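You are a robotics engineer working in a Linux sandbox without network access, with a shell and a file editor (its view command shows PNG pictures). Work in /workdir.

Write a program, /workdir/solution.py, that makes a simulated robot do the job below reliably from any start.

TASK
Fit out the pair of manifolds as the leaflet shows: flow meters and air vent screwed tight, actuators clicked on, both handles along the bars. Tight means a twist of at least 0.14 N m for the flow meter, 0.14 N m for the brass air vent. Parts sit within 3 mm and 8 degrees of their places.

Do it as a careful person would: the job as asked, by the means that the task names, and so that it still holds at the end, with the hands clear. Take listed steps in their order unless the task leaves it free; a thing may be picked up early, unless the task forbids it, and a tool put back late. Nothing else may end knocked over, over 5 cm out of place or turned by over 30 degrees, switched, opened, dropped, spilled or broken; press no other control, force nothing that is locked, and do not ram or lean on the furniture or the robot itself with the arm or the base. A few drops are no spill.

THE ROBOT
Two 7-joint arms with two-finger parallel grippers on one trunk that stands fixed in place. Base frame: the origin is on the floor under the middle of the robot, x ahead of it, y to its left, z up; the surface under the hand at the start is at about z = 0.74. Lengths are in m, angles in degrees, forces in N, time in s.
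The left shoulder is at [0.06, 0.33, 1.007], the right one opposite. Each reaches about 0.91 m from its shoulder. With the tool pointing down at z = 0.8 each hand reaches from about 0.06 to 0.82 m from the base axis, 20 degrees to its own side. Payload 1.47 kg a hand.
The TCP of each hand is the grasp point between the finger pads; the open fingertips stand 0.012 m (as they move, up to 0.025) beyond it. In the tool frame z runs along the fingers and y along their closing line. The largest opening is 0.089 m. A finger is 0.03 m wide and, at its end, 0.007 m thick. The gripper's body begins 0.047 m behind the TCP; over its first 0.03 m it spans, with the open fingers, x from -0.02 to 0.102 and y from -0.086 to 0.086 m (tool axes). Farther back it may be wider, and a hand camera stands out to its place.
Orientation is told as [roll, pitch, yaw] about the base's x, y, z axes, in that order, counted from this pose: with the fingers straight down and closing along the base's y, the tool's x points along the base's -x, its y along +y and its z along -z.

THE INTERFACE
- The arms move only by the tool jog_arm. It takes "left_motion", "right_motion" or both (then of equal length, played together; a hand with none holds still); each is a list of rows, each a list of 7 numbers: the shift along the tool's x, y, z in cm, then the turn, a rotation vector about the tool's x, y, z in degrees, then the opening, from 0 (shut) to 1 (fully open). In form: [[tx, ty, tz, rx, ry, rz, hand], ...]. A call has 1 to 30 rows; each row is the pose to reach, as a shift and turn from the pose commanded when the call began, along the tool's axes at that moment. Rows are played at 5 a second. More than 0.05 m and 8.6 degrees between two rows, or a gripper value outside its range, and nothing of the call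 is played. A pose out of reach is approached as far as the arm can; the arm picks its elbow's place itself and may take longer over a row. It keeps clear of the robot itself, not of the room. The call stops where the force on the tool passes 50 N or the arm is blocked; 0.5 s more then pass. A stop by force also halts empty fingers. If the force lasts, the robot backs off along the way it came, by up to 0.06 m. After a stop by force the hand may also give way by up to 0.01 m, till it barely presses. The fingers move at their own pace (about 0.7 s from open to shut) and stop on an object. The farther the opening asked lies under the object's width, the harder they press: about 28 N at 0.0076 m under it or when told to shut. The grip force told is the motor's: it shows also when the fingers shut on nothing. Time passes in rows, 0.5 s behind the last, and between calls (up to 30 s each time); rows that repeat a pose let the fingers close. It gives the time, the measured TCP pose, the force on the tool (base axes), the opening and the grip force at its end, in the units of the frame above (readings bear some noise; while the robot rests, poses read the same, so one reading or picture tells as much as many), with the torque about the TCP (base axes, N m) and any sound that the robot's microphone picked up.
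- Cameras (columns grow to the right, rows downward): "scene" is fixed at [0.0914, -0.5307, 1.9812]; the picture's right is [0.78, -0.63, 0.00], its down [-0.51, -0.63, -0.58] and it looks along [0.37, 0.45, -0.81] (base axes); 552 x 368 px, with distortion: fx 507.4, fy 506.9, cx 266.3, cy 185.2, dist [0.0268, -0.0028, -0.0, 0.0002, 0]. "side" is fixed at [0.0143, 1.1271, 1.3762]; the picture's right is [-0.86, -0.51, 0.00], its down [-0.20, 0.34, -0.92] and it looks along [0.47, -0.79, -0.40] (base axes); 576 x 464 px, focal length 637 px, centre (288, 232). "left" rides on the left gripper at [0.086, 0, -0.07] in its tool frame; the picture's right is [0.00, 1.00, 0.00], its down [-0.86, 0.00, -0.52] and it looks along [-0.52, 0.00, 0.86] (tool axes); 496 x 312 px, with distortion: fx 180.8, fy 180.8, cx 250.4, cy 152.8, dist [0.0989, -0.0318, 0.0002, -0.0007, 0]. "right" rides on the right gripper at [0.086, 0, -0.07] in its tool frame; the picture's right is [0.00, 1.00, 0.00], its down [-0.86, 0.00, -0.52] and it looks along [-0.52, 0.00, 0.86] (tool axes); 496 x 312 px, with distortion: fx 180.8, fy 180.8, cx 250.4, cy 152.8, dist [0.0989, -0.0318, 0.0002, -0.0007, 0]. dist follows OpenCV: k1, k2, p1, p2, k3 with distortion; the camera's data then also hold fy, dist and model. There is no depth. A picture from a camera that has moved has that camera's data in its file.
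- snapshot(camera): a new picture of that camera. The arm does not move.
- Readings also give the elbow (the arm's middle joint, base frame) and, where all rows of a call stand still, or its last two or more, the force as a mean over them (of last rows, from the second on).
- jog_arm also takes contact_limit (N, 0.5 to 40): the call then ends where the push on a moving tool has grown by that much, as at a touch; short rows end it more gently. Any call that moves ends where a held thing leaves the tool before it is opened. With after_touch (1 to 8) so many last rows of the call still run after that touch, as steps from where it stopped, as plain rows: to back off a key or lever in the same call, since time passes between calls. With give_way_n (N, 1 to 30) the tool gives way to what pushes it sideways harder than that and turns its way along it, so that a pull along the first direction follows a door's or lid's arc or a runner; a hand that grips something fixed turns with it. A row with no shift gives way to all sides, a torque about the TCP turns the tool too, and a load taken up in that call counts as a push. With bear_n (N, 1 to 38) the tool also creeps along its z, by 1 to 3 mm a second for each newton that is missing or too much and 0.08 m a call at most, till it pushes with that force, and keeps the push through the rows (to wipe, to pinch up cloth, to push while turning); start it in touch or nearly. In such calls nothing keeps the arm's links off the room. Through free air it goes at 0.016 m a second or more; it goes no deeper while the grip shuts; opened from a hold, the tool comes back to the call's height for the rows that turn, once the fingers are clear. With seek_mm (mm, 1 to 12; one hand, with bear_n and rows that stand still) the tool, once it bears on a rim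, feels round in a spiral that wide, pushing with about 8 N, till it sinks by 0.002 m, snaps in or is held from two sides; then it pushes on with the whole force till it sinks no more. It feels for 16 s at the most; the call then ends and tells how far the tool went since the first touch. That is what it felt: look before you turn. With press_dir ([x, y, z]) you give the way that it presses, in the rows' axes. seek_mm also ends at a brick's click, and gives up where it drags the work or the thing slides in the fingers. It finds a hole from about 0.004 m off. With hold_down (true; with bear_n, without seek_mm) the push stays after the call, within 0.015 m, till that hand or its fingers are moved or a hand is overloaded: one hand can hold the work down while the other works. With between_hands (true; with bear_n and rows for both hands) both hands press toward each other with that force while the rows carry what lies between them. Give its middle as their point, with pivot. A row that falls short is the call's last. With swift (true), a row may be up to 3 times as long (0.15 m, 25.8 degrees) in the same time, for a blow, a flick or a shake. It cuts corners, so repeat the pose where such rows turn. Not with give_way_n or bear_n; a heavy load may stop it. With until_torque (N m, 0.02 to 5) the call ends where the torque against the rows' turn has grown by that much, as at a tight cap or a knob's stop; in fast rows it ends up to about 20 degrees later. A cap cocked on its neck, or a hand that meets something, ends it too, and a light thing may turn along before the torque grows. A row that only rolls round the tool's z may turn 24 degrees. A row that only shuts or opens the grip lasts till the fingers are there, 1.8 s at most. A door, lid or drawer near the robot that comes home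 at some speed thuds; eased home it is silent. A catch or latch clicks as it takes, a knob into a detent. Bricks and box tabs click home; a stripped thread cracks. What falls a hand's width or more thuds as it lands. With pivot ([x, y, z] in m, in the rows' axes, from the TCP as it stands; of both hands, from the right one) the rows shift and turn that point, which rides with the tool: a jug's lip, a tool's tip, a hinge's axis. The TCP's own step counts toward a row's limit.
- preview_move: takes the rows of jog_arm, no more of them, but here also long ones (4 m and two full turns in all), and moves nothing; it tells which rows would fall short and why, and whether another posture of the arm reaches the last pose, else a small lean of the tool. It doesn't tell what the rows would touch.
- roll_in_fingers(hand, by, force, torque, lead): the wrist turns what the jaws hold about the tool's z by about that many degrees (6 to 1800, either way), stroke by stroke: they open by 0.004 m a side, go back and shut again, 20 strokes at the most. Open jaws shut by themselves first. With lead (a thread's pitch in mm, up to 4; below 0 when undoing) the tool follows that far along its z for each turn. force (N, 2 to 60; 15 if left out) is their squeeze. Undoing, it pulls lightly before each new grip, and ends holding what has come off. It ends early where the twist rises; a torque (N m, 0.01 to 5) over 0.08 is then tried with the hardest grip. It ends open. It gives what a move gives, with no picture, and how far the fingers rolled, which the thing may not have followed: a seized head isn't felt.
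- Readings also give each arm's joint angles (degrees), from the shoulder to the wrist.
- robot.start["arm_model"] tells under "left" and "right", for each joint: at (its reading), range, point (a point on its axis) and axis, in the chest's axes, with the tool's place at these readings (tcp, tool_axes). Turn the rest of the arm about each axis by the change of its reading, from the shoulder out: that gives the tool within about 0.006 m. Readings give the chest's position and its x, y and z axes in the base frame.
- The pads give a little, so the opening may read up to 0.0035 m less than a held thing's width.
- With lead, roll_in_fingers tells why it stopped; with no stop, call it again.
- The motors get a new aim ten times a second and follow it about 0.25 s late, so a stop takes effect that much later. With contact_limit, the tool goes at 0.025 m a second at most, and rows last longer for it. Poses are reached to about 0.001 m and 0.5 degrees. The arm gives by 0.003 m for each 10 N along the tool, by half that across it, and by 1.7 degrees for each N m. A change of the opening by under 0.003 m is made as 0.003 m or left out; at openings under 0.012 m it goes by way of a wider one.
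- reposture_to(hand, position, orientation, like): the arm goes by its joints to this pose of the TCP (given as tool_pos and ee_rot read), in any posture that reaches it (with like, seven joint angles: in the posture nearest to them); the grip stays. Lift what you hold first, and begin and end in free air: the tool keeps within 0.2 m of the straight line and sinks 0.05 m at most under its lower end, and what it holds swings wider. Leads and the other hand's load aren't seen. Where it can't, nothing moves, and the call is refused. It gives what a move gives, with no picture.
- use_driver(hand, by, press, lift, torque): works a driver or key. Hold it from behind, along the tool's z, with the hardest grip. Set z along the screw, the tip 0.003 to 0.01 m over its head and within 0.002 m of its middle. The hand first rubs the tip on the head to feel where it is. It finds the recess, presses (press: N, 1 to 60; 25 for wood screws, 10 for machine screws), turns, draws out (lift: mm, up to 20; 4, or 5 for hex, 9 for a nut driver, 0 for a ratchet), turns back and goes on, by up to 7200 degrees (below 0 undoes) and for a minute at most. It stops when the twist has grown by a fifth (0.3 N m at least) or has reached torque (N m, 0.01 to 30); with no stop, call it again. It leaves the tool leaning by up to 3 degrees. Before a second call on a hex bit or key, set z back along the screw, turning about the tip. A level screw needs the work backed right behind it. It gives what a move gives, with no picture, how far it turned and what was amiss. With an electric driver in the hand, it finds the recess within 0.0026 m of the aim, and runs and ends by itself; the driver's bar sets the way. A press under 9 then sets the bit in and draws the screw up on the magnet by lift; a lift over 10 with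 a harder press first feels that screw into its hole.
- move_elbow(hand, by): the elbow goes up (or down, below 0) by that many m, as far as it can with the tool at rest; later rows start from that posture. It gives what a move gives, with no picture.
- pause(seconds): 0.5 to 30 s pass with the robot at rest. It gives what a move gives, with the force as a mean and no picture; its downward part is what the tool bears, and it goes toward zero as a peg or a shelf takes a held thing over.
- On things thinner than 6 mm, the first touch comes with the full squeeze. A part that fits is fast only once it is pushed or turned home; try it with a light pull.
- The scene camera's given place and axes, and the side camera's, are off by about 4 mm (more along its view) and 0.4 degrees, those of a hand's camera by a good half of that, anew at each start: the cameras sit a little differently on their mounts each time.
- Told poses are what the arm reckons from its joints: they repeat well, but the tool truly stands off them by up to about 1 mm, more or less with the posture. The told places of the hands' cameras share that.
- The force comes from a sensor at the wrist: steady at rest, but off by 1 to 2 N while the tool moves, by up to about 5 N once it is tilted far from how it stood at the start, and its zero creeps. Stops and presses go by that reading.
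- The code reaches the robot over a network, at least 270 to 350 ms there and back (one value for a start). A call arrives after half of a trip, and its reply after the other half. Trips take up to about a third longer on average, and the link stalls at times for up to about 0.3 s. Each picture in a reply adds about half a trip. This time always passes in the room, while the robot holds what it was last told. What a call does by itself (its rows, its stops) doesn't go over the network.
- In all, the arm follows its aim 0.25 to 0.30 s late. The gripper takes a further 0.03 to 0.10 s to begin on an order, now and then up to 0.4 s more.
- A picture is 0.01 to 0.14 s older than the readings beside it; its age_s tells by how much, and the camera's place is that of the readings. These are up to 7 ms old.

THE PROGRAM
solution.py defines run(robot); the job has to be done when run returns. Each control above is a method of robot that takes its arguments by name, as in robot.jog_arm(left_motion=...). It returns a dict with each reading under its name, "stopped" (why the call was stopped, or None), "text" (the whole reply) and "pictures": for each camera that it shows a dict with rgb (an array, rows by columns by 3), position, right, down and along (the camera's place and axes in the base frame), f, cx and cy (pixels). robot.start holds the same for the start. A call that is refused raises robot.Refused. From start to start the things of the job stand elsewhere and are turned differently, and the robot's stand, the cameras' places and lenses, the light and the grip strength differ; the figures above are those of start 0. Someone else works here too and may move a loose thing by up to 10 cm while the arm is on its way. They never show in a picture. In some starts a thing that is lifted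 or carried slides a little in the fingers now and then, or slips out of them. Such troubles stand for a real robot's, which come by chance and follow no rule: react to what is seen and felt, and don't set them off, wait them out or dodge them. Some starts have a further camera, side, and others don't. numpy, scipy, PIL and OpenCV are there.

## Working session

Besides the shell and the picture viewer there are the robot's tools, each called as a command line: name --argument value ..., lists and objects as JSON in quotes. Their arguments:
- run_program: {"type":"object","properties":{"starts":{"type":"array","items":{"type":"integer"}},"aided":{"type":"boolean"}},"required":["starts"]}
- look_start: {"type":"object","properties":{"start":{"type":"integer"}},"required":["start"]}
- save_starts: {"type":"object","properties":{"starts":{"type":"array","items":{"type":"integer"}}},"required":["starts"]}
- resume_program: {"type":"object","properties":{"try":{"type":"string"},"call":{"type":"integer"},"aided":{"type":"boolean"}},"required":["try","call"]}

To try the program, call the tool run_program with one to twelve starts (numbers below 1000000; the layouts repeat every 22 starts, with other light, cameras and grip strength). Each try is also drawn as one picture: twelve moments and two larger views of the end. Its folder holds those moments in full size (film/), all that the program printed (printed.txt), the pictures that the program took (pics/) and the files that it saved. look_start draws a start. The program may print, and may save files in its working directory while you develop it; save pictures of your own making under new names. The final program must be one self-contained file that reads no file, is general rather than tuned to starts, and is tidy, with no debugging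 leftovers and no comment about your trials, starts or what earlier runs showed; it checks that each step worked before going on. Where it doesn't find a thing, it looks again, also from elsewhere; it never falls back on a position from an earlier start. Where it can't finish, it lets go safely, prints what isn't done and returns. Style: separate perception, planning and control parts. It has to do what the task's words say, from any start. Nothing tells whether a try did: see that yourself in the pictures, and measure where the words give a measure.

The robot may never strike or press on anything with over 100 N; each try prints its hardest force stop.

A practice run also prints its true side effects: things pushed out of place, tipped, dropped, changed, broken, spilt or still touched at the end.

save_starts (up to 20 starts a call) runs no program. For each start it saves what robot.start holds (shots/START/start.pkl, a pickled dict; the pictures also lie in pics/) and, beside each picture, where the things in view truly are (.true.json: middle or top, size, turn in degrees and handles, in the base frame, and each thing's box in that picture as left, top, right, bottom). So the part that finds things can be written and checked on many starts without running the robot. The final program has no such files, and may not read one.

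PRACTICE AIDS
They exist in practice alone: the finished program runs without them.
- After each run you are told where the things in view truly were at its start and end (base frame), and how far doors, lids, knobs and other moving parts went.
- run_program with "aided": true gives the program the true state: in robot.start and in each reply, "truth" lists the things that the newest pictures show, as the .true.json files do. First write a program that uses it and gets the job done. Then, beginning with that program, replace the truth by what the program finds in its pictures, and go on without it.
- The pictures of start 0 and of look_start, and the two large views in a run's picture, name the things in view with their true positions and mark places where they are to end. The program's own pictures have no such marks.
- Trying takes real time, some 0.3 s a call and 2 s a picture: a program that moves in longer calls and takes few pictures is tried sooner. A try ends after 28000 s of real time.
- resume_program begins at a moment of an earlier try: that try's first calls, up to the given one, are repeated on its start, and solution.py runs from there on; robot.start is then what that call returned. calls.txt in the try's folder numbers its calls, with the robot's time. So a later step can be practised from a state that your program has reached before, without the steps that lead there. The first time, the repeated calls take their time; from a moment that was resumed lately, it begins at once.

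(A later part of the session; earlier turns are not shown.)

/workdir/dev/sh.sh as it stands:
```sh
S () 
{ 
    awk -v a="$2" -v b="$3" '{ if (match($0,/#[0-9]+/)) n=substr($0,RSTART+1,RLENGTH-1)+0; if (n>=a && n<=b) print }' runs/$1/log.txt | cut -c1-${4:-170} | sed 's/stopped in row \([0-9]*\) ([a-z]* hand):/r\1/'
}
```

run_program --starts '[22,27,36,40,42,44,45,46,47,48]' --aided true

```text
start 22: the program ran to its end; ended at 1580 s after 716 calls; force stops 0; side effects: none; picture: runs/027_start22/film.png
truly, at the start (base frame, m): red lock ring middle [0.703, 0.276, 0.747], turned -96.0 degrees; red lock ring middle [0.731, 0.348, 0.747], turned -91.0 degrees; red lock ring middle [0.781, 0.209, 0.747], turned -95.0 degrees; red lock ring middle [0.906, 0.318, 0.747], turned -67.0 degrees; red thermometer middle [0.667, -0.339, 0.764], turned -96.0 degrees; red butterfly handle middle [0.542, 0.448, 0.752], turned -39.0 degrees; blue thermometer middle [0.674, -0.269, 0.764], turned -96.0 degrees; blue butterfly handle middle [0.724, 0.44, 0.752], turned 9.0 degrees; flow meter middle [0.54, -0.254, 0.785], turned -96.0 degrees; valve actuator middle [0.471, 0.195, 0.766], turned -103.0 degrees; flow meter middle [0.605, -0.261, 0.785], turned -81.0 degrees; valve actuator middle [0.561, 0.33, 0.766], turned -62.0 degrees; flow meter middle [0.532, -0.324, 0.785], turned -66.0 degrees; valve actuator middle [0.633, 0.261, 0.766], turned -73.0 degrees; flow meter middle [0.597, -0.331, 0.785], turned -51.0 degrees; valve actuator middle [0.668, 0.368, 0.766], turned -113.0 degrees
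truly, at the end (base frame, m): red lock ring middle [0.705, -0.005, 0.863], turned -33.0 degrees; red lock ring middle [0.705, -0.064, 0.863], turned -120.0 degrees; red lock ring middle [0.706, 0.115, 0.863], turned -141.0 degrees; red lock ring middle [0.705, 0.056, 0.863], turned -128.0 degrees; red thermometer middle [0.705, -0.125, 0.848], turned -89.0 degrees; red butterfly handle middle [0.705, 0.186, 0.86], turned -90.0 degrees; blue thermometer middle [0.605, -0.125, 0.823], turned -87.0 degrees; blue butterfly handle middle [0.605, 0.186, 0.835], turned -90.0 degrees; flow meter middle [0.705, 0.115, 0.87], turned 136.0 degrees; valve actuator middle [0.605, -0.005, 0.849], turned -149.0 degrees; flow meter middle [0.705, 0.055, 0.87], turned 159.0 degrees; valve actuator middle [0.605, -0.065, 0.849], turned -93.0 degrees; flow meter middle [0.705, -0.065, 0.87], turned 165.0 degrees; valve actuator middle [0.605, 0.115, 0.849], turned -161.0 degrees; flow meter middle [0.705, -0.005, 0.87], turned 180.0 degrees; valve actuator middle [0.605, 0.055, 0.849], turned -173.0 degrees
All parts are fitted.
calls 716 sim 1580 s real 1425 s cpu 92 s

start 27: the program ran to its end; ended at 1700 s after 743 calls; force stops 0; side effects: none; picture: runs/027_start27/film.png
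truly, at the start (base frame, m): red lock ring middle [0.724, 0.214, 0.747], turned -58.0 degrees; red lock ring middle [0.678, 0.458, 0.747], turned -127.0 degrees; red lock ring middle [0.71, 0.326, 0.747], turned -63.0 degrees; red lock ring middle [0.735, 0.427, 0.747], turned -89.0 degrees; red thermometer middle [0.674, -0.312, 0.764], turned -96.0 degrees; red butterfly handle middle [0.563, 0.521, 0.752], turned -15.0 degrees; blue thermometer middle [0.682, -0.243, 0.764], turned -96.0 degrees; blue butterfly handle middle [0.808, 0.445, 0.752], turned -29.0 degrees; flow meter middle [0.548, -0.228, 0.785], turned -96.0 degrees; valve actuator middle [0.479, 0.321, 0.766], turned -95.0 degrees; flow meter middle [0.612, -0.235, 0.785], turned -81.0 degrees; valve actuator middle [0.512, 0.442, 0.766], turned -73.0 degrees; flow meter middle [0.54, -0.297, 0.785], turned -66.0 degrees; valve actuator middle [0.573, 0.353, 0.766], turned -111.0 degrees; flow meter middle [0.604, -0.304, 0.785], turned -51.0 degrees; valve actuator middle [0.605, 0.421, 0.766], turned -85.0 degrees
truly, at the end (base frame, m): red lock ring middle [0.724, 0.214, 0.747], turned -58.0 degrees; red lock ring middle [0.655, -0.014, 0.863], turned -172.0 degrees; red lock ring middle [0.655, 0.046, 0.863], turned -93.0 degrees; red lock ring middle [0.655, 0.106, 0.863], turned -89.0 degrees; red thermometer middle [0.655, -0.074, 0.848], turned -88.0 degrees; red butterfly handle middle [0.655, 0.235, 0.86], turned -90.0 degrees; blue thermometer middle [0.555, -0.075, 0.823], turned -89.0 degrees; blue butterfly handle middle [0.555, 0.235, 0.835], turned -90.0 degrees; flow meter middle [0.655, 0.165, 0.87], turned 140.0 degrees; valve actuator middle [0.555, 0.045, 0.849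], turned -155.0 degrees; flow meter middle [0.655, 0.105, 0.87], turned 151.0 degrees; valve actuator middle [0.555, -0.015, 0.849], turned -117.0 degrees; flow meter middle [0.655, 0.045, 0.87], turned 165.0 degrees; valve actuator middle [0.555, 0.105, 0.849], turned -171.0 degrees; flow meter middle [0.655, -0.015, 0.87], turned 169.0 degrees; valve actuator middle [0.555, 0.165, 0.849], turned -160.0 degrees
Not done: lock ring 1
calls 743 sim 1700 s real 1601 s cpu 211 s

start 36: the program ran to its end; ended at 2444 s after 1059 calls; force stops 0; side effects: none; picture: runs/027_start36/film.png
truly, at the start (base frame, m): red lock ring middle [0.782, 0.33, 0.747], turned -97.0 degrees; red lock ring middle [0.742, 0.474, 0.747], turned -105.0 degrees; red lock ring middle [0.849, 0.393, 0.747], turned -119.0 degrees; red lock ring middle [0.765, 0.407, 0.747], turned -117.0 degrees; red thermometer middle [0.628, -0.269, 0.764], turned -93.0 degrees; red butterfly handle middle [0.646, 0.501, 0.752], turned -33.0 degrees; blue thermometer middle [0.632, -0.2, 0.764], turned -93.0 degrees; blue butterfly handle middle [0.74, 0.552, 0.752], turned 7.0 degrees; flow meter middle [0.497, -0.192, 0.785], turned -93.0 degrees; valve actuator middle [0.513, 0.35, 0.766], turned -60.0 degrees; flow meter middle [0.562, -0.196, 0.785], turned -78.0 degrees; valve actuator middle [0.562, 0.512, 0.766], turned -102.0 degrees; flow meter middle [0.493, -0.262, 0.785], turned -63.0 degrees; valve actuator middle [0.593, 0.408, 0.766], turned -64.0 degrees; flow meter middle [0.558, -0.265, 0.785], turned -48.0 degrees; valve actuator middle [0.667, 0.421, 0.766], turned -63.0 degrees
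truly, at the end (base frame, m): red lock ring middle [0.705, 0.216, 0.863], turned -36.0 degrees; red lock ring middle [0.706, 0.035, 0.863], turned -150.0 degrees; red lock ring middle [0.705, 0.155, 0.863], turned -104.0 degrees; red lock ring middle [0.705, 0.096, 0.863], turned -148.0 degrees; red thermometer middle [0.705, -0.024, 0.848], turned -90.0 degrees; red butterfly handle middle [0.705, 0.286, 0.86], turned -90.0 degrees; blue thermometer middle [0.605, -0.025, 0.823], turned -90.0 degrees; blue butterfly handle middle [0.605, 0.285, 0.835], turned -90.0 degrees; flow meter middle [0.705, 0.215, 0.87], turned 79.0 degrees; valve actuator middle [0.605, 0.035, 0.849], turned -90.0 degrees; flow meter middle [0.705, 0.155, 0.87], turned 152.0 degrees; valve actuator middle [0.605, 0.095, 0.849], turned -177.0 degrees; flow meter middle [0.705, 0.095, 0.87], turned 166.0 degrees; valve actuator middle [0.605, 0.155, 0.849], turned -139.0 degrees; flow meter middle [0.705, 0.035, 0.87], turned 149.0 degrees; valve actuator middle [0.605, 0.215, 0.85], turned -103.0 degrees
Not done: actuator 1
calls 1059 sim 2444 s real 2298 s cpu 462 s

start 40: the program ran to its end; ended at 1745 s after 761 calls; force stops 0; side effects: none; picture: runs/027_start40/film.png
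truly, at the start (base frame, m): red lock ring middle [0.731, 0.154, 0.747], turned -84.0 degrees; red lock ring middle [0.686, 0.352, 0.747], turned -70.0 degrees; red lock ring middle [0.794, 0.223, 0.747], turned -98.0 degrees; red lock ring middle [0.823, 0.284, 0.747], turned -59.0 degrees; red thermometer middle [0.584, -0.442, 0.764], turned -107.0 degrees; red butterfly handle middle [0.552, 0.38, 0.752], turned -8.0 degrees; blue thermometer middle [0.605, -0.376, 0.764], turned -107.0 degrees; blue butterfly handle middle [0.647, 0.419, 0.752], turned 3.0 degrees; flow meter middle [0.476, -0.335, 0.785], turned -107.0 degrees; valve actuator middle [0.473, 0.145, 0.766], turned -75.0 degrees; flow meter middle [0.538, -0.355, 0.785], turned -92.0 degrees; valve actuator middle [0.533, 0.237, 0.766], turned -78.0 degrees; flow meter middle [0.455, -0.402, 0.785], turned -77.0 degrees; valve actuator middle [0.605, 0.243, 0.766], turned -81.0 degrees; flow meter middle [0.517, -0.421, 0.785], turned -62.0 degrees; valve actuator middle [0.614, 0.31, 0.766], turned -96.0 degrees
truly, at the end (base frame, m): red lock ring middle [0.731, 0.154, 0.747], turned -84.0 degrees; red lock ring middle [0.655, -0.114, 0.863], turned -116.0 degrees; red lock ring middle [0.655, 0.005, 0.863], turned -38.0 degrees; red lock ring middle [0.655, -0.054, 0.863], turned -119.0 degrees; red thermometer middle [0.655, -0.175, 0.848], turned -87.0 degrees; red butterfly handle middle [0.655, 0.136, 0.86], turned -90.0 degrees; blue thermometer middle [0.555, -0.175, 0.823], turned -87.0 degrees; blue butterfly handle middle [0.555, 0.136, 0.835], turned -90.0 degrees; flow meter middle [0.655, 0.005, 0.87], turned 123.0 degrees; valve actuator middle [0.555, -0.055, 0.849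], turned -105.0 degrees; flow meter middle [0.655, 0.065, 0.87], turned 154.0 degrees; valve actuator middle [0.555, -0.115, 0.849], turned -109.0 degrees; flow meter middle [0.655, -0.115, 0.87], turned 169.0 degrees; valve actuator middle [0.555, 0.065, 0.849], turned -125.0 degrees; flow meter middle [0.655, -0.055, 0.87], turned -176.0 degrees; valve actuator middle [0.555, 0.005, 0.849], turned 173.0 degrees
Not done: lock ring 1
calls 761 sim 1745 s real 1651 s cpu 226 s

start 42: the program ran to its end; ended at 1487 s after 697 calls; force stops 0; side effects: none; picture: runs/027_start42/film.png
truly, at the start (base frame, m): red lock ring middle [0.727, 0.266, 0.747], turned -80.0 degrees; red lock ring middle [0.705, 0.367, 0.747], turned -112.0 degrees; red lock ring middle [0.877, 0.266, 0.747], turned -116.0 degrees; red lock ring middle [0.9, 0.322, 0.747], turned -91.0 degrees; red thermometer middle [0.595, -0.342, 0.764], turned -104.0 degrees; red butterfly handle middle [0.564, 0.421, 0.752], turned 10.0 degrees; blue thermometer middle [0.612, -0.274, 0.764], turned -104.0 degrees; blue butterfly handle middle [0.628, 0.479, 0.752], turned 1.0 degrees; flow meter middle [0.481, -0.242, 0.785], turned -104.0 degrees; valve actuator middle [0.518, 0.239, 0.766], turned -71.0 degrees; flow meter middle [0.544, -0.258, 0.785], turned -89.0 degrees; valve actuator middle [0.49, 0.349, 0.766], turned -120.0 degrees; flow meter middle [0.464, -0.31, 0.785], turned -74.0 degrees; valve actuator middle [0.665, 0.29, 0.766], turned -68.0 degrees; flow meter middle [0.527, -0.326, 0.785], turned -59.0 degrees; valve actuator middle [0.593, 0.361, 0.766], turned -81.0 degrees
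truly, at the end (base frame, m): red lock ring middle [0.705, -0.005, 0.863], turned -32.0 degrees; red lock ring middle [0.705, -0.065, 0.863], turned -142.0 degrees; red lock ring middle [0.705, 0.115, 0.863], turned -130.0 degrees; red lock ring middle [0.705, 0.055, 0.863], turned -61.0 degrees; red thermometer middle [0.705, -0.125, 0.848], turned -88.0 degrees; red butterfly handle middle [0.705, 0.185, 0.86], turned -90.0 degrees; blue thermometer middle [0.605, -0.125, 0.823], turned -90.0 degrees; blue butterfly handle middle [0.605, 0.185, 0.835], turned -89.0 degrees; flow meter middle [0.705, 0.115, 0.87], turned 138.0 degrees; valve actuator middle [0.605, 0.055, 0.849], turned -116.0 degrees; flow meter middle [0.705, -0.005, 0.87], turned 135.0 degrees; valve actuator middle [0.605, -0.065, 0.849], turned -149.0 degrees; flow meter middle [0.705, -0.065, 0.87], turned 149.0 degrees; valve actuator middle [0.605, 0.115, 0.849], turned -128.0 degrees; flow meter middle [0.705, 0.055, 0.87], turned -179.0 degrees; valve actuator middle [0.605, -0.005, 0.849], turned -141.0 degrees
All parts are fitted.
calls 697 sim 1487 s real 1315 s cpu 71 s

start 44: the program ran to its end; ended at 1673 s after 756 calls; force stops 0; side effects: none; picture: runs/027_start44/film.png
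truly, at the start (base frame, m): red lock ring middle [0.703, 0.276, 0.747], turned -96.0 degrees; red lock ring middle [0.732, 0.348, 0.747], turned -91.0 degrees; red lock ring middle [0.781, 0.209, 0.747], turned -96.0 degrees; red lock ring middle [0.906, 0.317, 0.747], turned -67.0 degrees; red thermometer middle [0.666, -0.339, 0.764], turned -96.0 degrees; red butterfly handle middle [0.542, 0.448, 0.752], turned -39.0 degrees; blue thermometer middle [0.674, -0.269, 0.764], turned -96.0 degrees; blue butterfly handle middle [0.725, 0.44, 0.752], turned 9.0 degrees; flow meter middle [0.54, -0.254, 0.785], turned -96.0 degrees; valve actuator middle [0.471, 0.195, 0.766], turned -104.0 degrees; flow meter middle [0.605, -0.262, 0.785], turned -81.0 degrees; valve actuator middle [0.561, 0.33, 0.766], turned -62.0 degrees; flow meter middle [0.532, -0.324, 0.785], turned -66.0 degrees; valve actuator middle [0.633, 0.26, 0.766], turned -73.0 degrees; flow meter middle [0.597, -0.331, 0.785], turned -51.0 degrees; valve actuator middle [0.668, 0.367, 0.766], turned -113.0 degrees
truly, at the end (base frame, m): red lock ring middle [0.706, -0.005, 0.863], turned -36.0 degrees; red lock ring middle [0.704, -0.065, 0.863], turned -121.0 degrees; red lock ring middle [0.781, 0.209, 0.747], turned -96.0 degrees; red lock ring middle [0.705, 0.055, 0.863], turned -37.0 degrees; red thermometer middle [0.705, -0.125, 0.848], turned -88.0 degrees; red butterfly handle middle [0.705, 0.185, 0.86], turned -90.0 degrees; blue thermometer middle [0.605, -0.125, 0.823], turned -87.0 degrees; blue butterfly handle middle [0.605, 0.185, 0.835], turned -90.0 degrees; flow meter middle [0.705, 0.115, 0.87], turned 139.0 degrees; valve actuator middle [0.605, -0.005, 0.849],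 turned -148.0 degrees; flow meter middle [0.705, 0.055, 0.87], turned 153.0 degrees; valve actuator middle [0.605, -0.065, 0.849], turned -92.0 degrees; flow meter middle [0.705, -0.065, 0.87], turned 165.0 degrees; valve actuator middle [0.605, 0.115, 0.849], turned -163.0 degrees; flow meter middle [0.705, -0.005, 0.87], turned -180.0 degrees; valve actuator middle [0.605, 0.055, 0.849], turned -173.0 degrees
Not done: lock ring 1
calls 756 sim 1673 s real 1563 s cpu 163 s

start 45: the program ran to its end; ended at 1525 s after 723 calls; force stops 0; side effects: none; picture: runs/027_start45/film.png
truly, at the start (base frame, m): red lock ring middle [0.691, 0.261, 0.747], turned -93.0 degrees; red lock ring middle [0.697, 0.408, 0.747], turned -92.0 degrees; red lock ring middle [0.892, 0.277, 0.747], turned -121.0 degrees; red lock ring middle [0.834, 0.285, 0.747], turned -112.0 degrees; red thermometer middle [0.754, -0.351, 0.764], turned -67.0 degrees; red butterfly handle middle [0.584, 0.405, 0.752], turned -13.0 degrees; blue thermometer middle [0.726, -0.287, 0.764], turned -67.0 degrees; blue butterfly handle middle [0.66, 0.342, 0.752], turned -4.0 degrees; flow meter middle [0.602, -0.341, 0.785], turned -67.0 degrees; valve actuator middle [0.453, 0.168, 0.766], turned -90.0 degrees; flow meter middle [0.662, -0.315, 0.785], turned -52.0 degrees; valve actuator middle [0.517, 0.335, 0.766], turned -75.0 degrees; flow meter middle [0.63, -0.405, 0.785], turned -37.0 degrees; valve actuator middle [0.775, 0.203, 0.766], turned -115.0 degrees; flow meter middle [0.689, -0.379, 0.785], turned -22.0 degrees; valve actuator middle [0.585, 0.316, 0.766], turned -104.0 degrees
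truly, at the end (base frame, m): red lock ring middle [0.705, -0.005, 0.863], turned -31.0 degrees; red lock ring middle [0.705, -0.065, 0.863], turned -122.0 degrees; red lock ring middle [0.954, 0.253, 0.747], turned -118.0 degrees; red lock ring middle [0.705, 0.056, 0.863], turned -141.0 degrees; red thermometer middle [0.705, -0.125, 0.848], turned -86.0 degrees; red butterfly handle middle [0.705, 0.185, 0.86], turned -90.0 degrees; blue thermometer middle [0.605, -0.125, 0.823], turned -88.0 degrees; blue butterfly handle middle [0.605, 0.185, 0.835], turned -89.0 degrees; flow meter middle [0.705, -0.005, 0.87], turned 165.0 degrees; valve actuator middle [0.605, 0.055, 0.849], turned -135.0 degrees; flow meter middle [0.705, -0.065, 0.87], turned 166.0 degrees; valve actuator middle [0.605, -0.065, 0.849], turned -105.0 degrees; flow meter middle [0.705, 0.055, 0.87], turned -150.0 degrees; valve actuator middle [0.605, 0.115, 0.849], turned -174.0 degrees; flow meter middle [0.705, 0.115, 0.87], turned -129.0 degrees; valve actuator middle [0.605, -0.005, 0.849], turned -163.0 degrees
Not done: lock ring 1
calls 723 sim 1525 s real 1353 s cpu 82 s

start 46: the program ran to its end; ended at 1489 s after 709 calls; force stops 0; side effects: none; picture: runs/027_start46/film.png
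truly, at the start (base frame, m): red lock ring middle [0.736, 0.305, 0.747], turned -116.0 degrees; red lock ring middle [0.73, 0.36, 0.747], turned -90.0 degrees; red lock ring middle [0.905, 0.273, 0.747], turned -107.0 degrees; red lock ring middle [0.812, 0.276, 0.747], turned -94.0 degrees; red thermometer middle [0.683, -0.333, 0.764], turned -84.0 degrees; red butterfly handle middle [0.702, 0.479, 0.752], turned -7.0 degrees; blue thermometer middle [0.676, -0.264, 0.764], turned -84.0 degrees; blue butterfly handle middle [0.784, 0.418, 0.752], turned 18.0 degrees; flow meter middle [0.542, -0.277, 0.785], turned -84.0 degrees; valve actuator middle [0.548, 0.307, 0.766], turned -75.0 degrees; flow meter middle [0.607, -0.271, 0.785], turned -69.0 degrees; valve actuator middle [0.477, 0.294, 0.766], turned -56.0 degrees; flow meter middle [0.549, -0.347, 0.785], turned -54.0 degrees; valve actuator middle [0.662, 0.262, 0.766], turned -83.0 degrees; flow meter middle [0.614, -0.34, 0.785], turned -39.0 degrees; valve actuator middle [0.67, 0.363, 0.766], turned -67.0 degrees
truly, at the end (base frame, m): red lock ring middle [0.705, -0.064, 0.863], turned -120.0 degrees; red lock ring middle [0.704, -0.005, 0.863], turned -135.0 degrees; red lock ring middle [0.705, 0.115, 0.863], turned -120.0 degrees; red lock ring middle [0.705, 0.055, 0.863], turned -109.0 degrees; red thermometer middle [0.705, -0.124, 0.848], turned -89.0 degrees; red butterfly handle middle [0.705, 0.186, 0.86], turned -90.0 degrees; blue thermometer middle [0.605, -0.125, 0.823], turned -87.0 degrees; blue butterfly handle middle [0.84, 0.382, 0.752], turned -65.0 degrees; flow meter middle [0.705, 0.055, 0.87], turned 160.0 degrees; valve actuator middle [0.605, -0.065, 0.849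], turned -105.0 degrees; flow meter middle [0.705, 0.115, 0.87], turned 170.0 degrees; valve actuator middle [0.605, 0.055, 0.849], turned -116.0 degrees; flow meter middle [0.705, -0.065, 0.87], turned 166.0 degrees; valve actuator middle [0.605, 0.115, 0.849], turned -53.0 degrees; flow meter middle [0.705, -0.005, 0.87], turned -180.0 degrees; valve actuator middle [0.605, -0.005, 0.849], turned -127.0 degrees
Not done: blue handle
calls 709 sim 1489 s real 1320 s cpu 73 s

start 47: the program ran to its end; ended at 1472 s after 698 calls; force stops 0; side effects: none; picture: runs/027_start47/film.png
truly, at the start (base frame, m): red lock ring middle [0.702, 0.297, 0.747], turned -68.0 degrees; red lock ring middle [0.727, 0.387, 0.747], turned -93.0 degrees; red lock ring middle [0.807, 0.293, 0.747], turned -73.0 degrees; red lock ring middle [0.882, 0.276, 0.747], turned -88.0 degrees; red thermometer middle [0.665, -0.321, 0.764], turned -88.0 degrees; red butterfly handle middle [0.537, 0.385, 0.752], turned -41.0 degrees; blue thermometer middle [0.663, -0.251, 0.764], turned -88.0 degrees; blue butterfly handle middle [0.675, 0.475, 0.752], turned -3.0 degrees; flow meter middle [0.528, -0.255, 0.785], turned -88.0 degrees; valve actuator middle [0.527, 0.228, 0.766], turned -89.0 degrees; flow meter middle [0.593, -0.253, 0.785], turned -73.0 degrees; valve actuator middle [0.543, 0.297, 0.766], turned -79.0 degrees; flow meter middle [0.53, -0.325, 0.785], turned -58.0 degrees; valve actuator middle [0.629, 0.29, 0.766], turned -104.0 degrees; flow meter middle [0.595, -0.323, 0.785], turned -43.0 degrees; valve actuator middle [0.646, 0.374, 0.766], turned -82.0 degrees
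truly, at the end (base frame, m): red lock ring middle [0.705, -0.004, 0.863], turned -83.0 degrees; red lock ring middle [0.705, -0.065, 0.863], turned -123.0 degrees; red lock ring middle [0.705, 0.056, 0.863], turned -88.0 degrees; red lock ring middle [0.705, 0.116, 0.863], turned -103.0 degrees; red thermometer middle [0.705, -0.125, 0.848], turned -88.0 degrees; red butterfly handle middle [0.705, 0.186, 0.86], turned -90.0 degrees; blue thermometer middle [0.605, -0.125, 0.823], turned -92.0 degrees; blue butterfly handle middle [0.605, 0.185, 0.835], turned -90.0 degrees; flow meter middle [0.705, 0.115, 0.87], turned 154.0 degrees; valve actuator middle [0.605, -0.065, 0.849], turned -104.0 degrees; flow meter middle [0.705, -0.065, 0.87], turned 149.0 degrees; valve actuator middle [0.605, -0.005, 0.849], turned -140.0 degrees; flow meter middle [0.705, -0.005, 0.87], turned 166.0 degrees; valve actuator middle [0.605, 0.055, 0.849], turned -164.0 degrees; flow meter middle [0.705, 0.055, 0.87], turned -165.0 degrees; valve actuator middle [0.605, 0.115, 0.849], turned -142.0 degrees
All parts are fitted.
calls 698 sim 1472 s real 1309 s cpu 73 s

start 48: the program ran to its end; ended at 1549 s after 706 calls; force stops 0; side effects: none; picture: runs/027_start48/film.png
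truly, at the start (base frame, m): red lock ring middle [0.73, 0.256, 0.747], turned -119.0 degrees; red lock ring middle [0.732, 0.321, 0.747], turned -98.0 degrees; red lock ring middle [0.838, 0.282, 0.747], turned -72.0 degrees; red lock ring middle [0.753, 0.382, 0.747], turned -71.0 degrees; red thermometer middle [0.622, -0.368, 0.764], turned -107.0 degrees; red butterfly handle middle [0.637, 0.424, 0.752], turned 6.0 degrees; blue thermometer middle [0.643, -0.301, 0.764], turned -107.0 degrees; blue butterfly handle middle [0.76, 0.434, 0.752], turned -12.0 degrees; flow meter middle [0.514, -0.261, 0.785], turned -107.0 degrees; valve actuator middle [0.523, 0.325, 0.766], turned -97.0 degrees; flow meter middle [0.576, -0.28, 0.785], turned -92.0 degrees; valve actuator middle [0.555, 0.4, 0.766], turned -72.0 degrees; flow meter middle [0.493, -0.328, 0.785], turned -77.0 degrees; valve actuator middle [0.591, 0.281, 0.766], turned -76.0 degrees; flow meter middle [0.555, -0.347, 0.785], turned -62.0 degrees; valve actuator middle [0.662, 0.346, 0.766], turned -95.0 degrees
truly, at the end (base frame, m): red lock ring middle [0.705, 0.056, 0.863], turned -30.0 degrees; red lock ring middle [0.705, -0.065, 0.863], turned -122.0 degrees; red lock ring middle [0.705, 0.116, 0.863], turned -87.0 degrees; red lock ring middle [0.705, -0.005, 0.863], turned -68.0 degrees; red thermometer middle [0.705, -0.125, 0.848], turned -90.0 degrees; red butterfly handle middle [0.705, 0.185, 0.86], turned -90.0 degrees; blue thermometer middle [0.605, -0.124, 0.823], turned -89.0 degrees; blue butterfly handle middle [0.605, 0.185, 0.835], turned -90.0 degrees; flow meter middle [0.705, 0.115, 0.87], turned 120.0 degrees; valve actuator middle [0.605, -0.065, 0.849],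 turned -128.0 degrees; flow meter middle [0.705, -0.065, 0.87], turned 121.0 degrees; valve actuator middle [0.605, 0.055, 0.849], turned -147.0 degrees; flow meter middle [0.705, -0.005, 0.87], turned 150.0 degrees; valve actuator middle [0.79, 0.27, 0.761], turned 159.0 degrees; flow meter middle [0.705, 0.055, 0.87], turned -180.0 degrees; valve actuator middle [0.605, -0.005, 0.849], turned -155.0 degrees
Not done: actuator 1
calls 706 sim 1549 s real 1391 s cpu 98 s
```

```bash
cd /workdir; python dev/brief.py 027 | cut -c1-1500
```

```text
## 027_start22 | fm1#33 l20. 0.1~ | fm2#101 r20. -0.3~ | fm3#173 r20. 2.8w 3.0s -0.3~ | fm4#246 r10. -0.2~ | av#314 r0. 2.8w -0.1~ | lr4#384 l20. 16.0 19.4w 1.6 | lr3#410 l20. 0.3 | lr2#431 l45 l40 18.3w 0.2 | lr1#456 l-7.5. SEARCH !take the lock ring is not between the fingers | lr1#466 l-5. 17.2w -0.2 | a44#492 l0. -0.1 c27 | a33#525 l0. c28 | a22#557 l0. 4.1w -0.2 c20 | a11#589 l0. 0.4 c26 | bt#621 r0. 0.5 | rt#643 r0. 0.7 | bh#666 l0. 10.5w 10.4s 0.1 | rh#691 l0. 9.5ws -0.1
## 027_start27 | fm1#32 l20. 0.2~ | fm2#99 r20. 0.1~ | fm3#172 r10.~ | fm4#241 r0.~ | av#310 r0. -0.3~ | lr4#380 l10. -0.0 | lr3#403 l0. SEARCH !take the lock ring is not between the fingers | lr3#412 l0. 0.1 | lr2#434 l10. | lr1#456 l-5 l-2.5 SEARCH !take the lock ring is not between the fingers | lr1#466 l-5 l-2.5 SEARCH !take the lock ring is not between the fingers | lr1#474 l-2.5. SEARCH !take the lock ring is not between the fingers | lr1#482 l-2.5. SEARCH !take the lock ring is not between the fingers | lr1#490 l-2.5. SEARCH !take the lock ring is not between the fingers | lr1#498 l-5. SEARCH !take the lock ring is not between the fingers | lr1#506 l-2.5. SEARCH !take the lock ring is not between the fingers | lr1#514 l-2.5. SEARCH !take the lock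 ring is not between the fingers | a44#522 l0. -0.3 c31 | a33#557 l0. -0.1 c26 | a22#588 l0. 2.1 c22 | a11#619 l0. 1.8 c34 | bt#651 r0. 12.3w 11.8s 0.4 | rt#677 r0. 12.1w 0.4 | bh#700 l20. 0.0 | rh#722 l0. 0.1
## 027_start36 | fm1#47 l0. 0.4~ | fm2#117 l10. 1.4~ | fm3#186 l10. 0.2~ | fm4#255 r20.~ | av#331 r10. 3.2w 0.2~ | lr4#401 l10. -0.0 | lr3#424 l10. 0.2 | lr2#445 l40b. | lr1#469 l-5. 17.6w 17.2s -0.9 | a44#494 l0. -0.3 c19 | a33#524 l0. -0.1 c30 | a22#556 l0. !take the actuator slipped out of the fingers SEARCH | a22#568 l0. -0.4 c20 | a11#599 l0T90STAGE. SETDOWN SEARCH | a11#619 l30T90 l25T90 1.0 !seat the actuator slipped out of the fingers SEARCH | a11#681 SEARCH | a11#795 SEARCH | a11#914 SEARCH NOWAY | a11#966 NOWAY | a11#968 NOWAY | a11#970 NOWAY | bt#972 r0. 0.6 | rt#990 r10. 12.4ws 0.6 | bh#1014 l10. 9.0w -0.1 | rh#1038 l0. 3.3
## 027_start40 | fm1#46 r10. 0.3~ | fm2#117 r10. -0.0~ | fm3#189 r0. 0.4~ | fm4#256 r0. -0.1~ | av#325 r0. 0.2~ | lr4#396 l20. 14.3w 0.5 | lr3#420 l20. 0.0 | lr2#442 l40b. 0.2 | lr1#466 l-2.5. SEARCH !take the lock ring is not between the fingers | lr1#476 l-2.5. SEARCH !take the lock ring is not between the fingers | lr1#486 l-2.5. SEARCH !take the lock ring is not between the fingers | lr1#496 l-2.5. SEARCH !take the lock ring is not between the fingers | lr1#506 l-2.5. SEARCH !take the lock ring is not between the fingers | lr1#516 l-2.5. SEARCH !take the lock ring is not between the fingers | lr1#526 l-2.5. SEARCH !take the lock ring is not between the fingers | lr1#536 l-2.5. SEARCH !take the lock ring is not between the fingers | a44#546 l0. -0.2 c22 | a33#580 l0. 3.0w -0.0 c25 | a22#613 l0. 2.2 c15 | a11#642 l0. c22 | bt#672 r0. 0.3 | rt#693 r0. 0.2 | bh#714 l0. 9.3ws 0.3 | rh#739 l0. -0.1
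## 027_start42 | fm1#32 l10. 0.1~ | fm2#101 r20. -0.1~ | fm3#174 r20. 0.2~ | fm4#245 r10. 2.8w -0.2~ | av#315 r0. 2.9w 0.2~ | lr4#384 l20. -0.0 | lr3#407 l10. 17.9w 1.0 | lr2#431 l40. 0.2 | lr1#453 l55b. 0.4 | a44#476 l0. 1.7 c18 | a33#508 l0. 6.5w 1.9 c23 | a22#542 l0. -0.1 c28 | a11#574 l0. c30 | bt#606 r0. 12.4w 12.3s 0.2 | rt#630 r0. 0.7 | bh#651 l0. 0.2 | rh#673 l0. 8.7w -0.3
## 027_start44 | fm1#33 l20. -0.0~ | fm2#101 r20. 0.1~ | fm3#172 r20. 3.6w 0.1~ | fm4#244 r10. -0.1~ | av#311 r0. -0.2~ | lr4#378 l20. 10.9w 0.3 | lr3#402 l20. 17.4w -0.6 | lr2#427 l45. 17.4w 0.0 | lr1#451 l-5. SEARCH !take the lock ring is not between the fingers | lr1#462 l-5. SEARCH !take the lock ring is not between the fingers | lr1#472 l-5. SEARCH !take the lock ring is not between the fingers | lr1#482 l-5. SEARCH !take the lock ring is not between the fingers | lr1#492 l-5. SEARCH !take the lock ring is not between the fingers | lr1#504 l-5. SEARCH !take the lock ring is not between the fingers | lr1#514 l-5. SEARCH !take the lock ring is not between the fingers | lr1#524 l-5. SEARCH !take the lock ring is not between the fingers | a44#534 l0. -0.1 c26 | a33#569 l0. -0.6 c20 | a22#599 l0. -0.2 c20 | a11#629 l0. 0.0 c20 | bt#660 r0. 0.1 | rt#682 r0. 11.5w 0.6 | bh#706 l0. 9.6ws 0.1 | rh#731 l0. 9.5w 9.0s 0.2
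## 027_start45 | fm1#34 r30. 1.7~ | fm2#105 r20. -0.0~ | fm3#179 r20.~ | fm4#251 r10. -0.3~ | av#319 r20. 2.0~ | lr4#387 l20. 17.9w -0.1 | lr3#413 l20. 17.8w 17.0s 0.2 | lr2#437 l40b. 0.4 | lr1#460 l55b. SEARCH !take the lock ring is not between the fingers | lr1#473 NOWAY | lr1#478 NOWAY | lr1#481 NOWAY | lr1#484 NOWAY | lr1#487 NOWAY | lr1#490 NOWAY | lr1#493 NOWAY | a44#496 l0. 1.3 c24 | a33#526 l0. 1.6 c25 | a22#558 l0. 1.5 c25 | a11#589 l-10 l-7.5 SEARCH !take the actuator is not between the fingers | a11#600 l20b. 0.1 c31 | bt#634 r0. 0.4 | rt#656 r10. 11.5w 0.5 | bh#680 l0. 0.2 | rh#702 l0. 2.1
## 027_start46 | fm1#32 r30. -0.3~ | fm2#105 r20. 0.1~ | fm3#178 r20. 3.8w -0.1~ | fm4#250 r10. 5.3w 4.3s 0.8~ | av#322 r0. 0.1~ | lr4#389 l20. | lr3#411 l20. | lr2#434 l30b. 0.2 | lr1#457 l55b. 18.6w 16.0s 0.1 | a44#484 l0. 1.4 c31 | a33#519 l0. -0.3 c19 | a22#549 l0. 1.5 c24 | a11#580 l0. -0.3 c20 | bt#612 r0. 0.5 | rt#634 r0. 0.4 | bh#655 l10. !seat the blue handle slipped out of the fingers SEARCH | bh#672 NOWAY | bh#675 NOWAY | bh#677 NOWAY | bh#679 NOWAY | bh#681 NOWAY | bh#683 NOWAY | bh#685 NOWAY | rh#687 l0. 9.0w 0.1
## 027_start47 | fm1#32 l20. 0.1~ | fm2#100 r20. 0.2~ | fm3#171 r20. 0.3~ | fm4#242 r10.~ | av#309 r0. 3.8w 3.0s -0.2~ | lr4#381 l20. 0.4 | lr3#403 l20. -0.2 | lr2#424 l20. 0.1 | lr1#445 l50b. 17.8w 0.0 | a44#471 l0. -0.1 c32 | a33#506 l0. -0.2 c29 | a22#538 l0. c30 | a11#571 l0. -0.6 c26 | bt#602 r0. 12.1ws 0.1 | rt#627 r0. 0.4 | bh#648 l0. 9.5ws -0.2 | rh#673 l0. 9.7w -0.0
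## 027_start48 | fm1#32 l20. -0.1~ | fm2#102 r20. 2.8w -0.1~ | fm3#176 r20. 0.0~ | fm4#248 r10. 0.1~ | av#318 r0. 4.2w 3.6s -0.0~ | lr4#389 l20. 18.6w 17.6s 10.8^ 19.0 9.6w 9.4s -1.1 | lr3#424 l20. 17.6w 10.6s -0.7 | lr2#447 l30. 0.0 | lr1#468 l40b. -0.2 | a44#492 l0. 0.1 c18 | a33#522 l0. 4.2w -0.4 c20 | a22#554 l0. -0.1 c27 | a11#585 l0. !seat the actuator slipped out of the fingers SEARCH | a11#603 NOWAY | a11#605 NOWAY | a11#607 NOWAY | a11#609 NOWAY | a11#611 NOWAY | a11#613 NOWAY | a11#615 NOWAY | bt#617 r0. 11.7w 0.3 | rt#640 r0. 11.2w 11.3s 0.3 | bh#664 l10. -0.2 | rh#685 l0. 0.1
```

```bash
cd /workdir; . dev/sh.sh; S 027_start48 585 604 200; echo; S 027_start46 655 673 200
```

```text
 #585 t1302 l jog3 [605.1 54.6 926.3] h-30 l0 F [-1.1, 0.7, 0.1] Tz 0.01 o0.0  
===== actuator 1 n585 t1302 real1141
* fetch left actuator [591.2 280.9 740.0] tilt0 lean0 spin345 rise2 shift0 back0 (0.1s)
#586 t1305 l jog6 [591.3 280.1 858.1] h-15 l0 F [-0.7, 0.8, 0.2] Tz 0.01 o0.0 J-19,21,26,111,-12,50,-2 
#587 t1307 l jog1 [590.9 281.4 857.0] h-15 l0 F [-0.9, 0.4, 0.3] Tz 0.0 o51.3  
#588 snapshot left
* update missing {} rack [599 -324 740]  (1.0s)
* fetch left actuator [591.5 280.7 740.0] tilt0 lean0 spin345 rise2 shift0 back0 (0.1s)
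> take 
 #589 t1310 l jog1 [591.0 281.3 857.2] h-15 l0 F [-0.7, 0.5, 0.3] Tz 0.0 o51.3  
 #590 t1314 l jog12 con=7.0 [591.2 280.9 784.8] h-15 l0 F [-0.7, 0.8, 0.2] Tz 0.01 o51.3 J-18,29,24,113,-18,41,3 
 #591 snapshot left
 * sight_resting actuator d[-0.10 -0.80 -0.02] r[-0.   0.1  0. ] sh0.62 true-est [-0.5 1.1 -0.0] tilt 0/0.0 yaw -76/-0 (0.0s)
 #592 t1315 l jog1 [591.5 279.9 785.2] h-15 l0 F [-0.6, 1.1, -0.1] Tz 0.01 o51.3  
 #593 t1316 l jog1 [591.6 280.1 785.2] h-15 l0 F [-0.5, 0.6, 0.0] Tz 0.01 o41.1  
 #594 snapshot left
 * sight_height d[-0.81 -0.59 1.79] r[ 0.5  2.  -0. ] true-est [-0.5 0.8 0.0] tilt 0/0.1 yaw -76/-0 (0.0s)
 #595 t1319 l jog6 [591.2 280.0 856.9] h-15 l0 F [-0.7, 0.7, -0.4] Tz 0.01 o41.1 J-20,21,27,111,-13,50,-1 
> seat 
 #596 t1320 l jog1 [591.3 281.0 879.9] h-15 l0 F [-0.7, 0.7, -0.7] Tz 0.01 o41.1  
 #597 t1322 l jog3 [521.1 211.9 893.5] h-38 l0 F [-0.8, 0.8, -0.6] Tz 0.01 o41.1  
 #598 t1324 l jog4 [574.9 150.4 900.7] h-52 l0 F [-0.9, 0.4, 0.1] Tz 0.0 o0.0  heard: thud | r3 the held thing left the tool
 #599 t1325 l jog4 [575.0 150.4 901.1] h-52 l0 F [-0.6, 0.5, 0.1] Tz 0.01 o0.0  
 ! seat the actuator slipped out of the fingers
PRINT Trouble: the actuator slipped out of the fingers
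> search 
 #600 snapshot left
 * update missing {'actuator': 1} rack [599 -324 740]  (3.8s)
 #601 t1332 l jog8 [550.3 159.9 947.3] h-19 l28 F [-1.1, 1.6, -0.7] Tz -0.07 o0.0 J-16,-5,36,136,7,20,-5 
 #602 t1334 l jog1 [550.1 159.7 947.2] h-19 l28 F [-0.7, 1.1, -0.3] Tz -0.04 o88.9  
 #603 snapshot left
 * update missing {} rack [599 -324 740] <actuator [800 294 761] true-est [-0.4 0.1 -3.0] tilt 91/90.0 yaw 159/69> (2.2s)
===== actuator 1 n603 t1334 real1174
* fetch None (2.4s)
#604 t1341 l jog7 [762.0 319.5 943.3] h-33 l34 F [-0.9, 1.0, -0.2] Tz -0.03 o88.9 J-26,33,29,92,9,31,-44 

 #655 snapshot right
 * sight_height d[-0.32 -0.52 -0.90] r[-0.2  0.2 -0. ] true-est [0.6 0.2 0.0] tilt 0/0.0 yaw -89/-0 (0.4s)
 * sight_fitted [-0.3 -0.5 -0.9] true-est [0.6 0.2 0.0] tilt 0/0.0 yaw -89/-0 (0.5s)
===== blue handle n655 t1384 real1220
* fetch left blue handle [784.4 418.7 740.0] tilt0 lean10 spin0 rise2 shift0 back0 (0.1s)
> park 
 #656 t1386 r jog1 [704.7 -124.8 939.4] h44 l0 F [-0.3, -0.6, 0.5] Tz 0.0 o51.6  
 #657 t1390 r jog11 [419.9 -419.8 1029.9] h0 l0 F [-0.4, -0.5, 0.7] Tz 0.01 o51.6 J-15,-21,1,128,0,73,-14 
 #658 t1391 r rep0 [420.3 -420.3 1029.7] h0 l0 F [-0.6, -0.6, 0.8] Tz 0.0 o51.6 J-6,-21,-7,127,-3,74,-12 
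#659 t1395 l jog11 [785.2 418.9 861.0] h18 l10 F [0.2, -0.1, 0.0] Tz -0.04 o0.0 J-2,54,-8,58,5,60,9 
#660 t1397 l jog1 [785.4 418.8 860.7] h18 l10 F [0.2, -0.2, 0.1] Tz -0.04 o28.9  
#661 snapshot left
* update missing {} rack [645 -301 740]  (0.4s)
* fetch left blue handle [784.8 419.3 740.0] tilt0 lean10 spin0 rise2 shift0 back0 (0.1s)
> take 
 #662 t1399 l jog1 [785.2 420.0 860.9] h18 l10 F [0.3, -0.1, 0.2] Tz -0.03 o28.9  
 #663 t1403 l jog15 con=7.0 [784.7 419.3 771.0] h18 l10 F [0.3, -0.1, 0.2] Tz -0.03 o28.9 J-3,60,-7,61,6,50,9 
 #664 snapshot left
 * sight_resting blue handle d[0.02 -0.12 -0.01] r[-0.  -0.1  0.3] sh0.90 true-est [-0.8 -1.2 0.0] tilt 0/0.1 yaw 18/18 (0.0s)
 #665 t1405 l jog1 [784.9 419.4 771.3] h18 l10 F [0.4, -0.1, 0.2] Tz -0.03 o28.9  
 #666 t1406 l jog1 [785.4 419.1 771.7] h18 l10 F [0.4, 0.1, 0.7] Tz -0.03 o20.0  
 #667 snapshot left
 * sight_height d[0.21 0.35 0.32] r[ 0.1 -0.3 -0. ] true-est [-0.8 -1.0 0.1] tilt 0/0.3 yaw 18/18 (0.0s)
 #668 t1409 l jog8 [784.5 419.3 859.8] h18 l10 F [0.4, 0.0, -0.3] Tz -0.03 o20.0 J-2,54,-8,57,5,60,9 
> seat 
 #669 t1411 l jog1 [784.7 419.0 878.7] h18 l10 F [0.4, -0.1, 0.2] Tz -0.03 o20.0  
 #670 t1413 l jog15 [706.7 318.0 883.1] h-30 l6 F [0.6, 0.2, 0.1] Tz -0.03 o0.0 J-2,35,4,84,0,56,-29 heard: thud | r7 the held thing left the tool
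 #671 t1416 l jog4 [706.5 318.1 884.0] h-29 l6 F [0.4, -0.1, -0.2] Tz -0.03 o0.0  
 ! seat the blue handle slipped out of the fingers
PRINT Trouble: the blue handle slipped out of the fingers
> search 
 #672 snapshot left
 * update missing {} rack [645 -301 740]  (2.3s)
===== blue handle n672 t1416 real1250
* fetch None (0.0s)
#673 t1420 l jog5 [790.3 406.8 943.2] h-26 l36 F [-0.4, -0.7, -0.3] Tz 0.03 o0.0  
```

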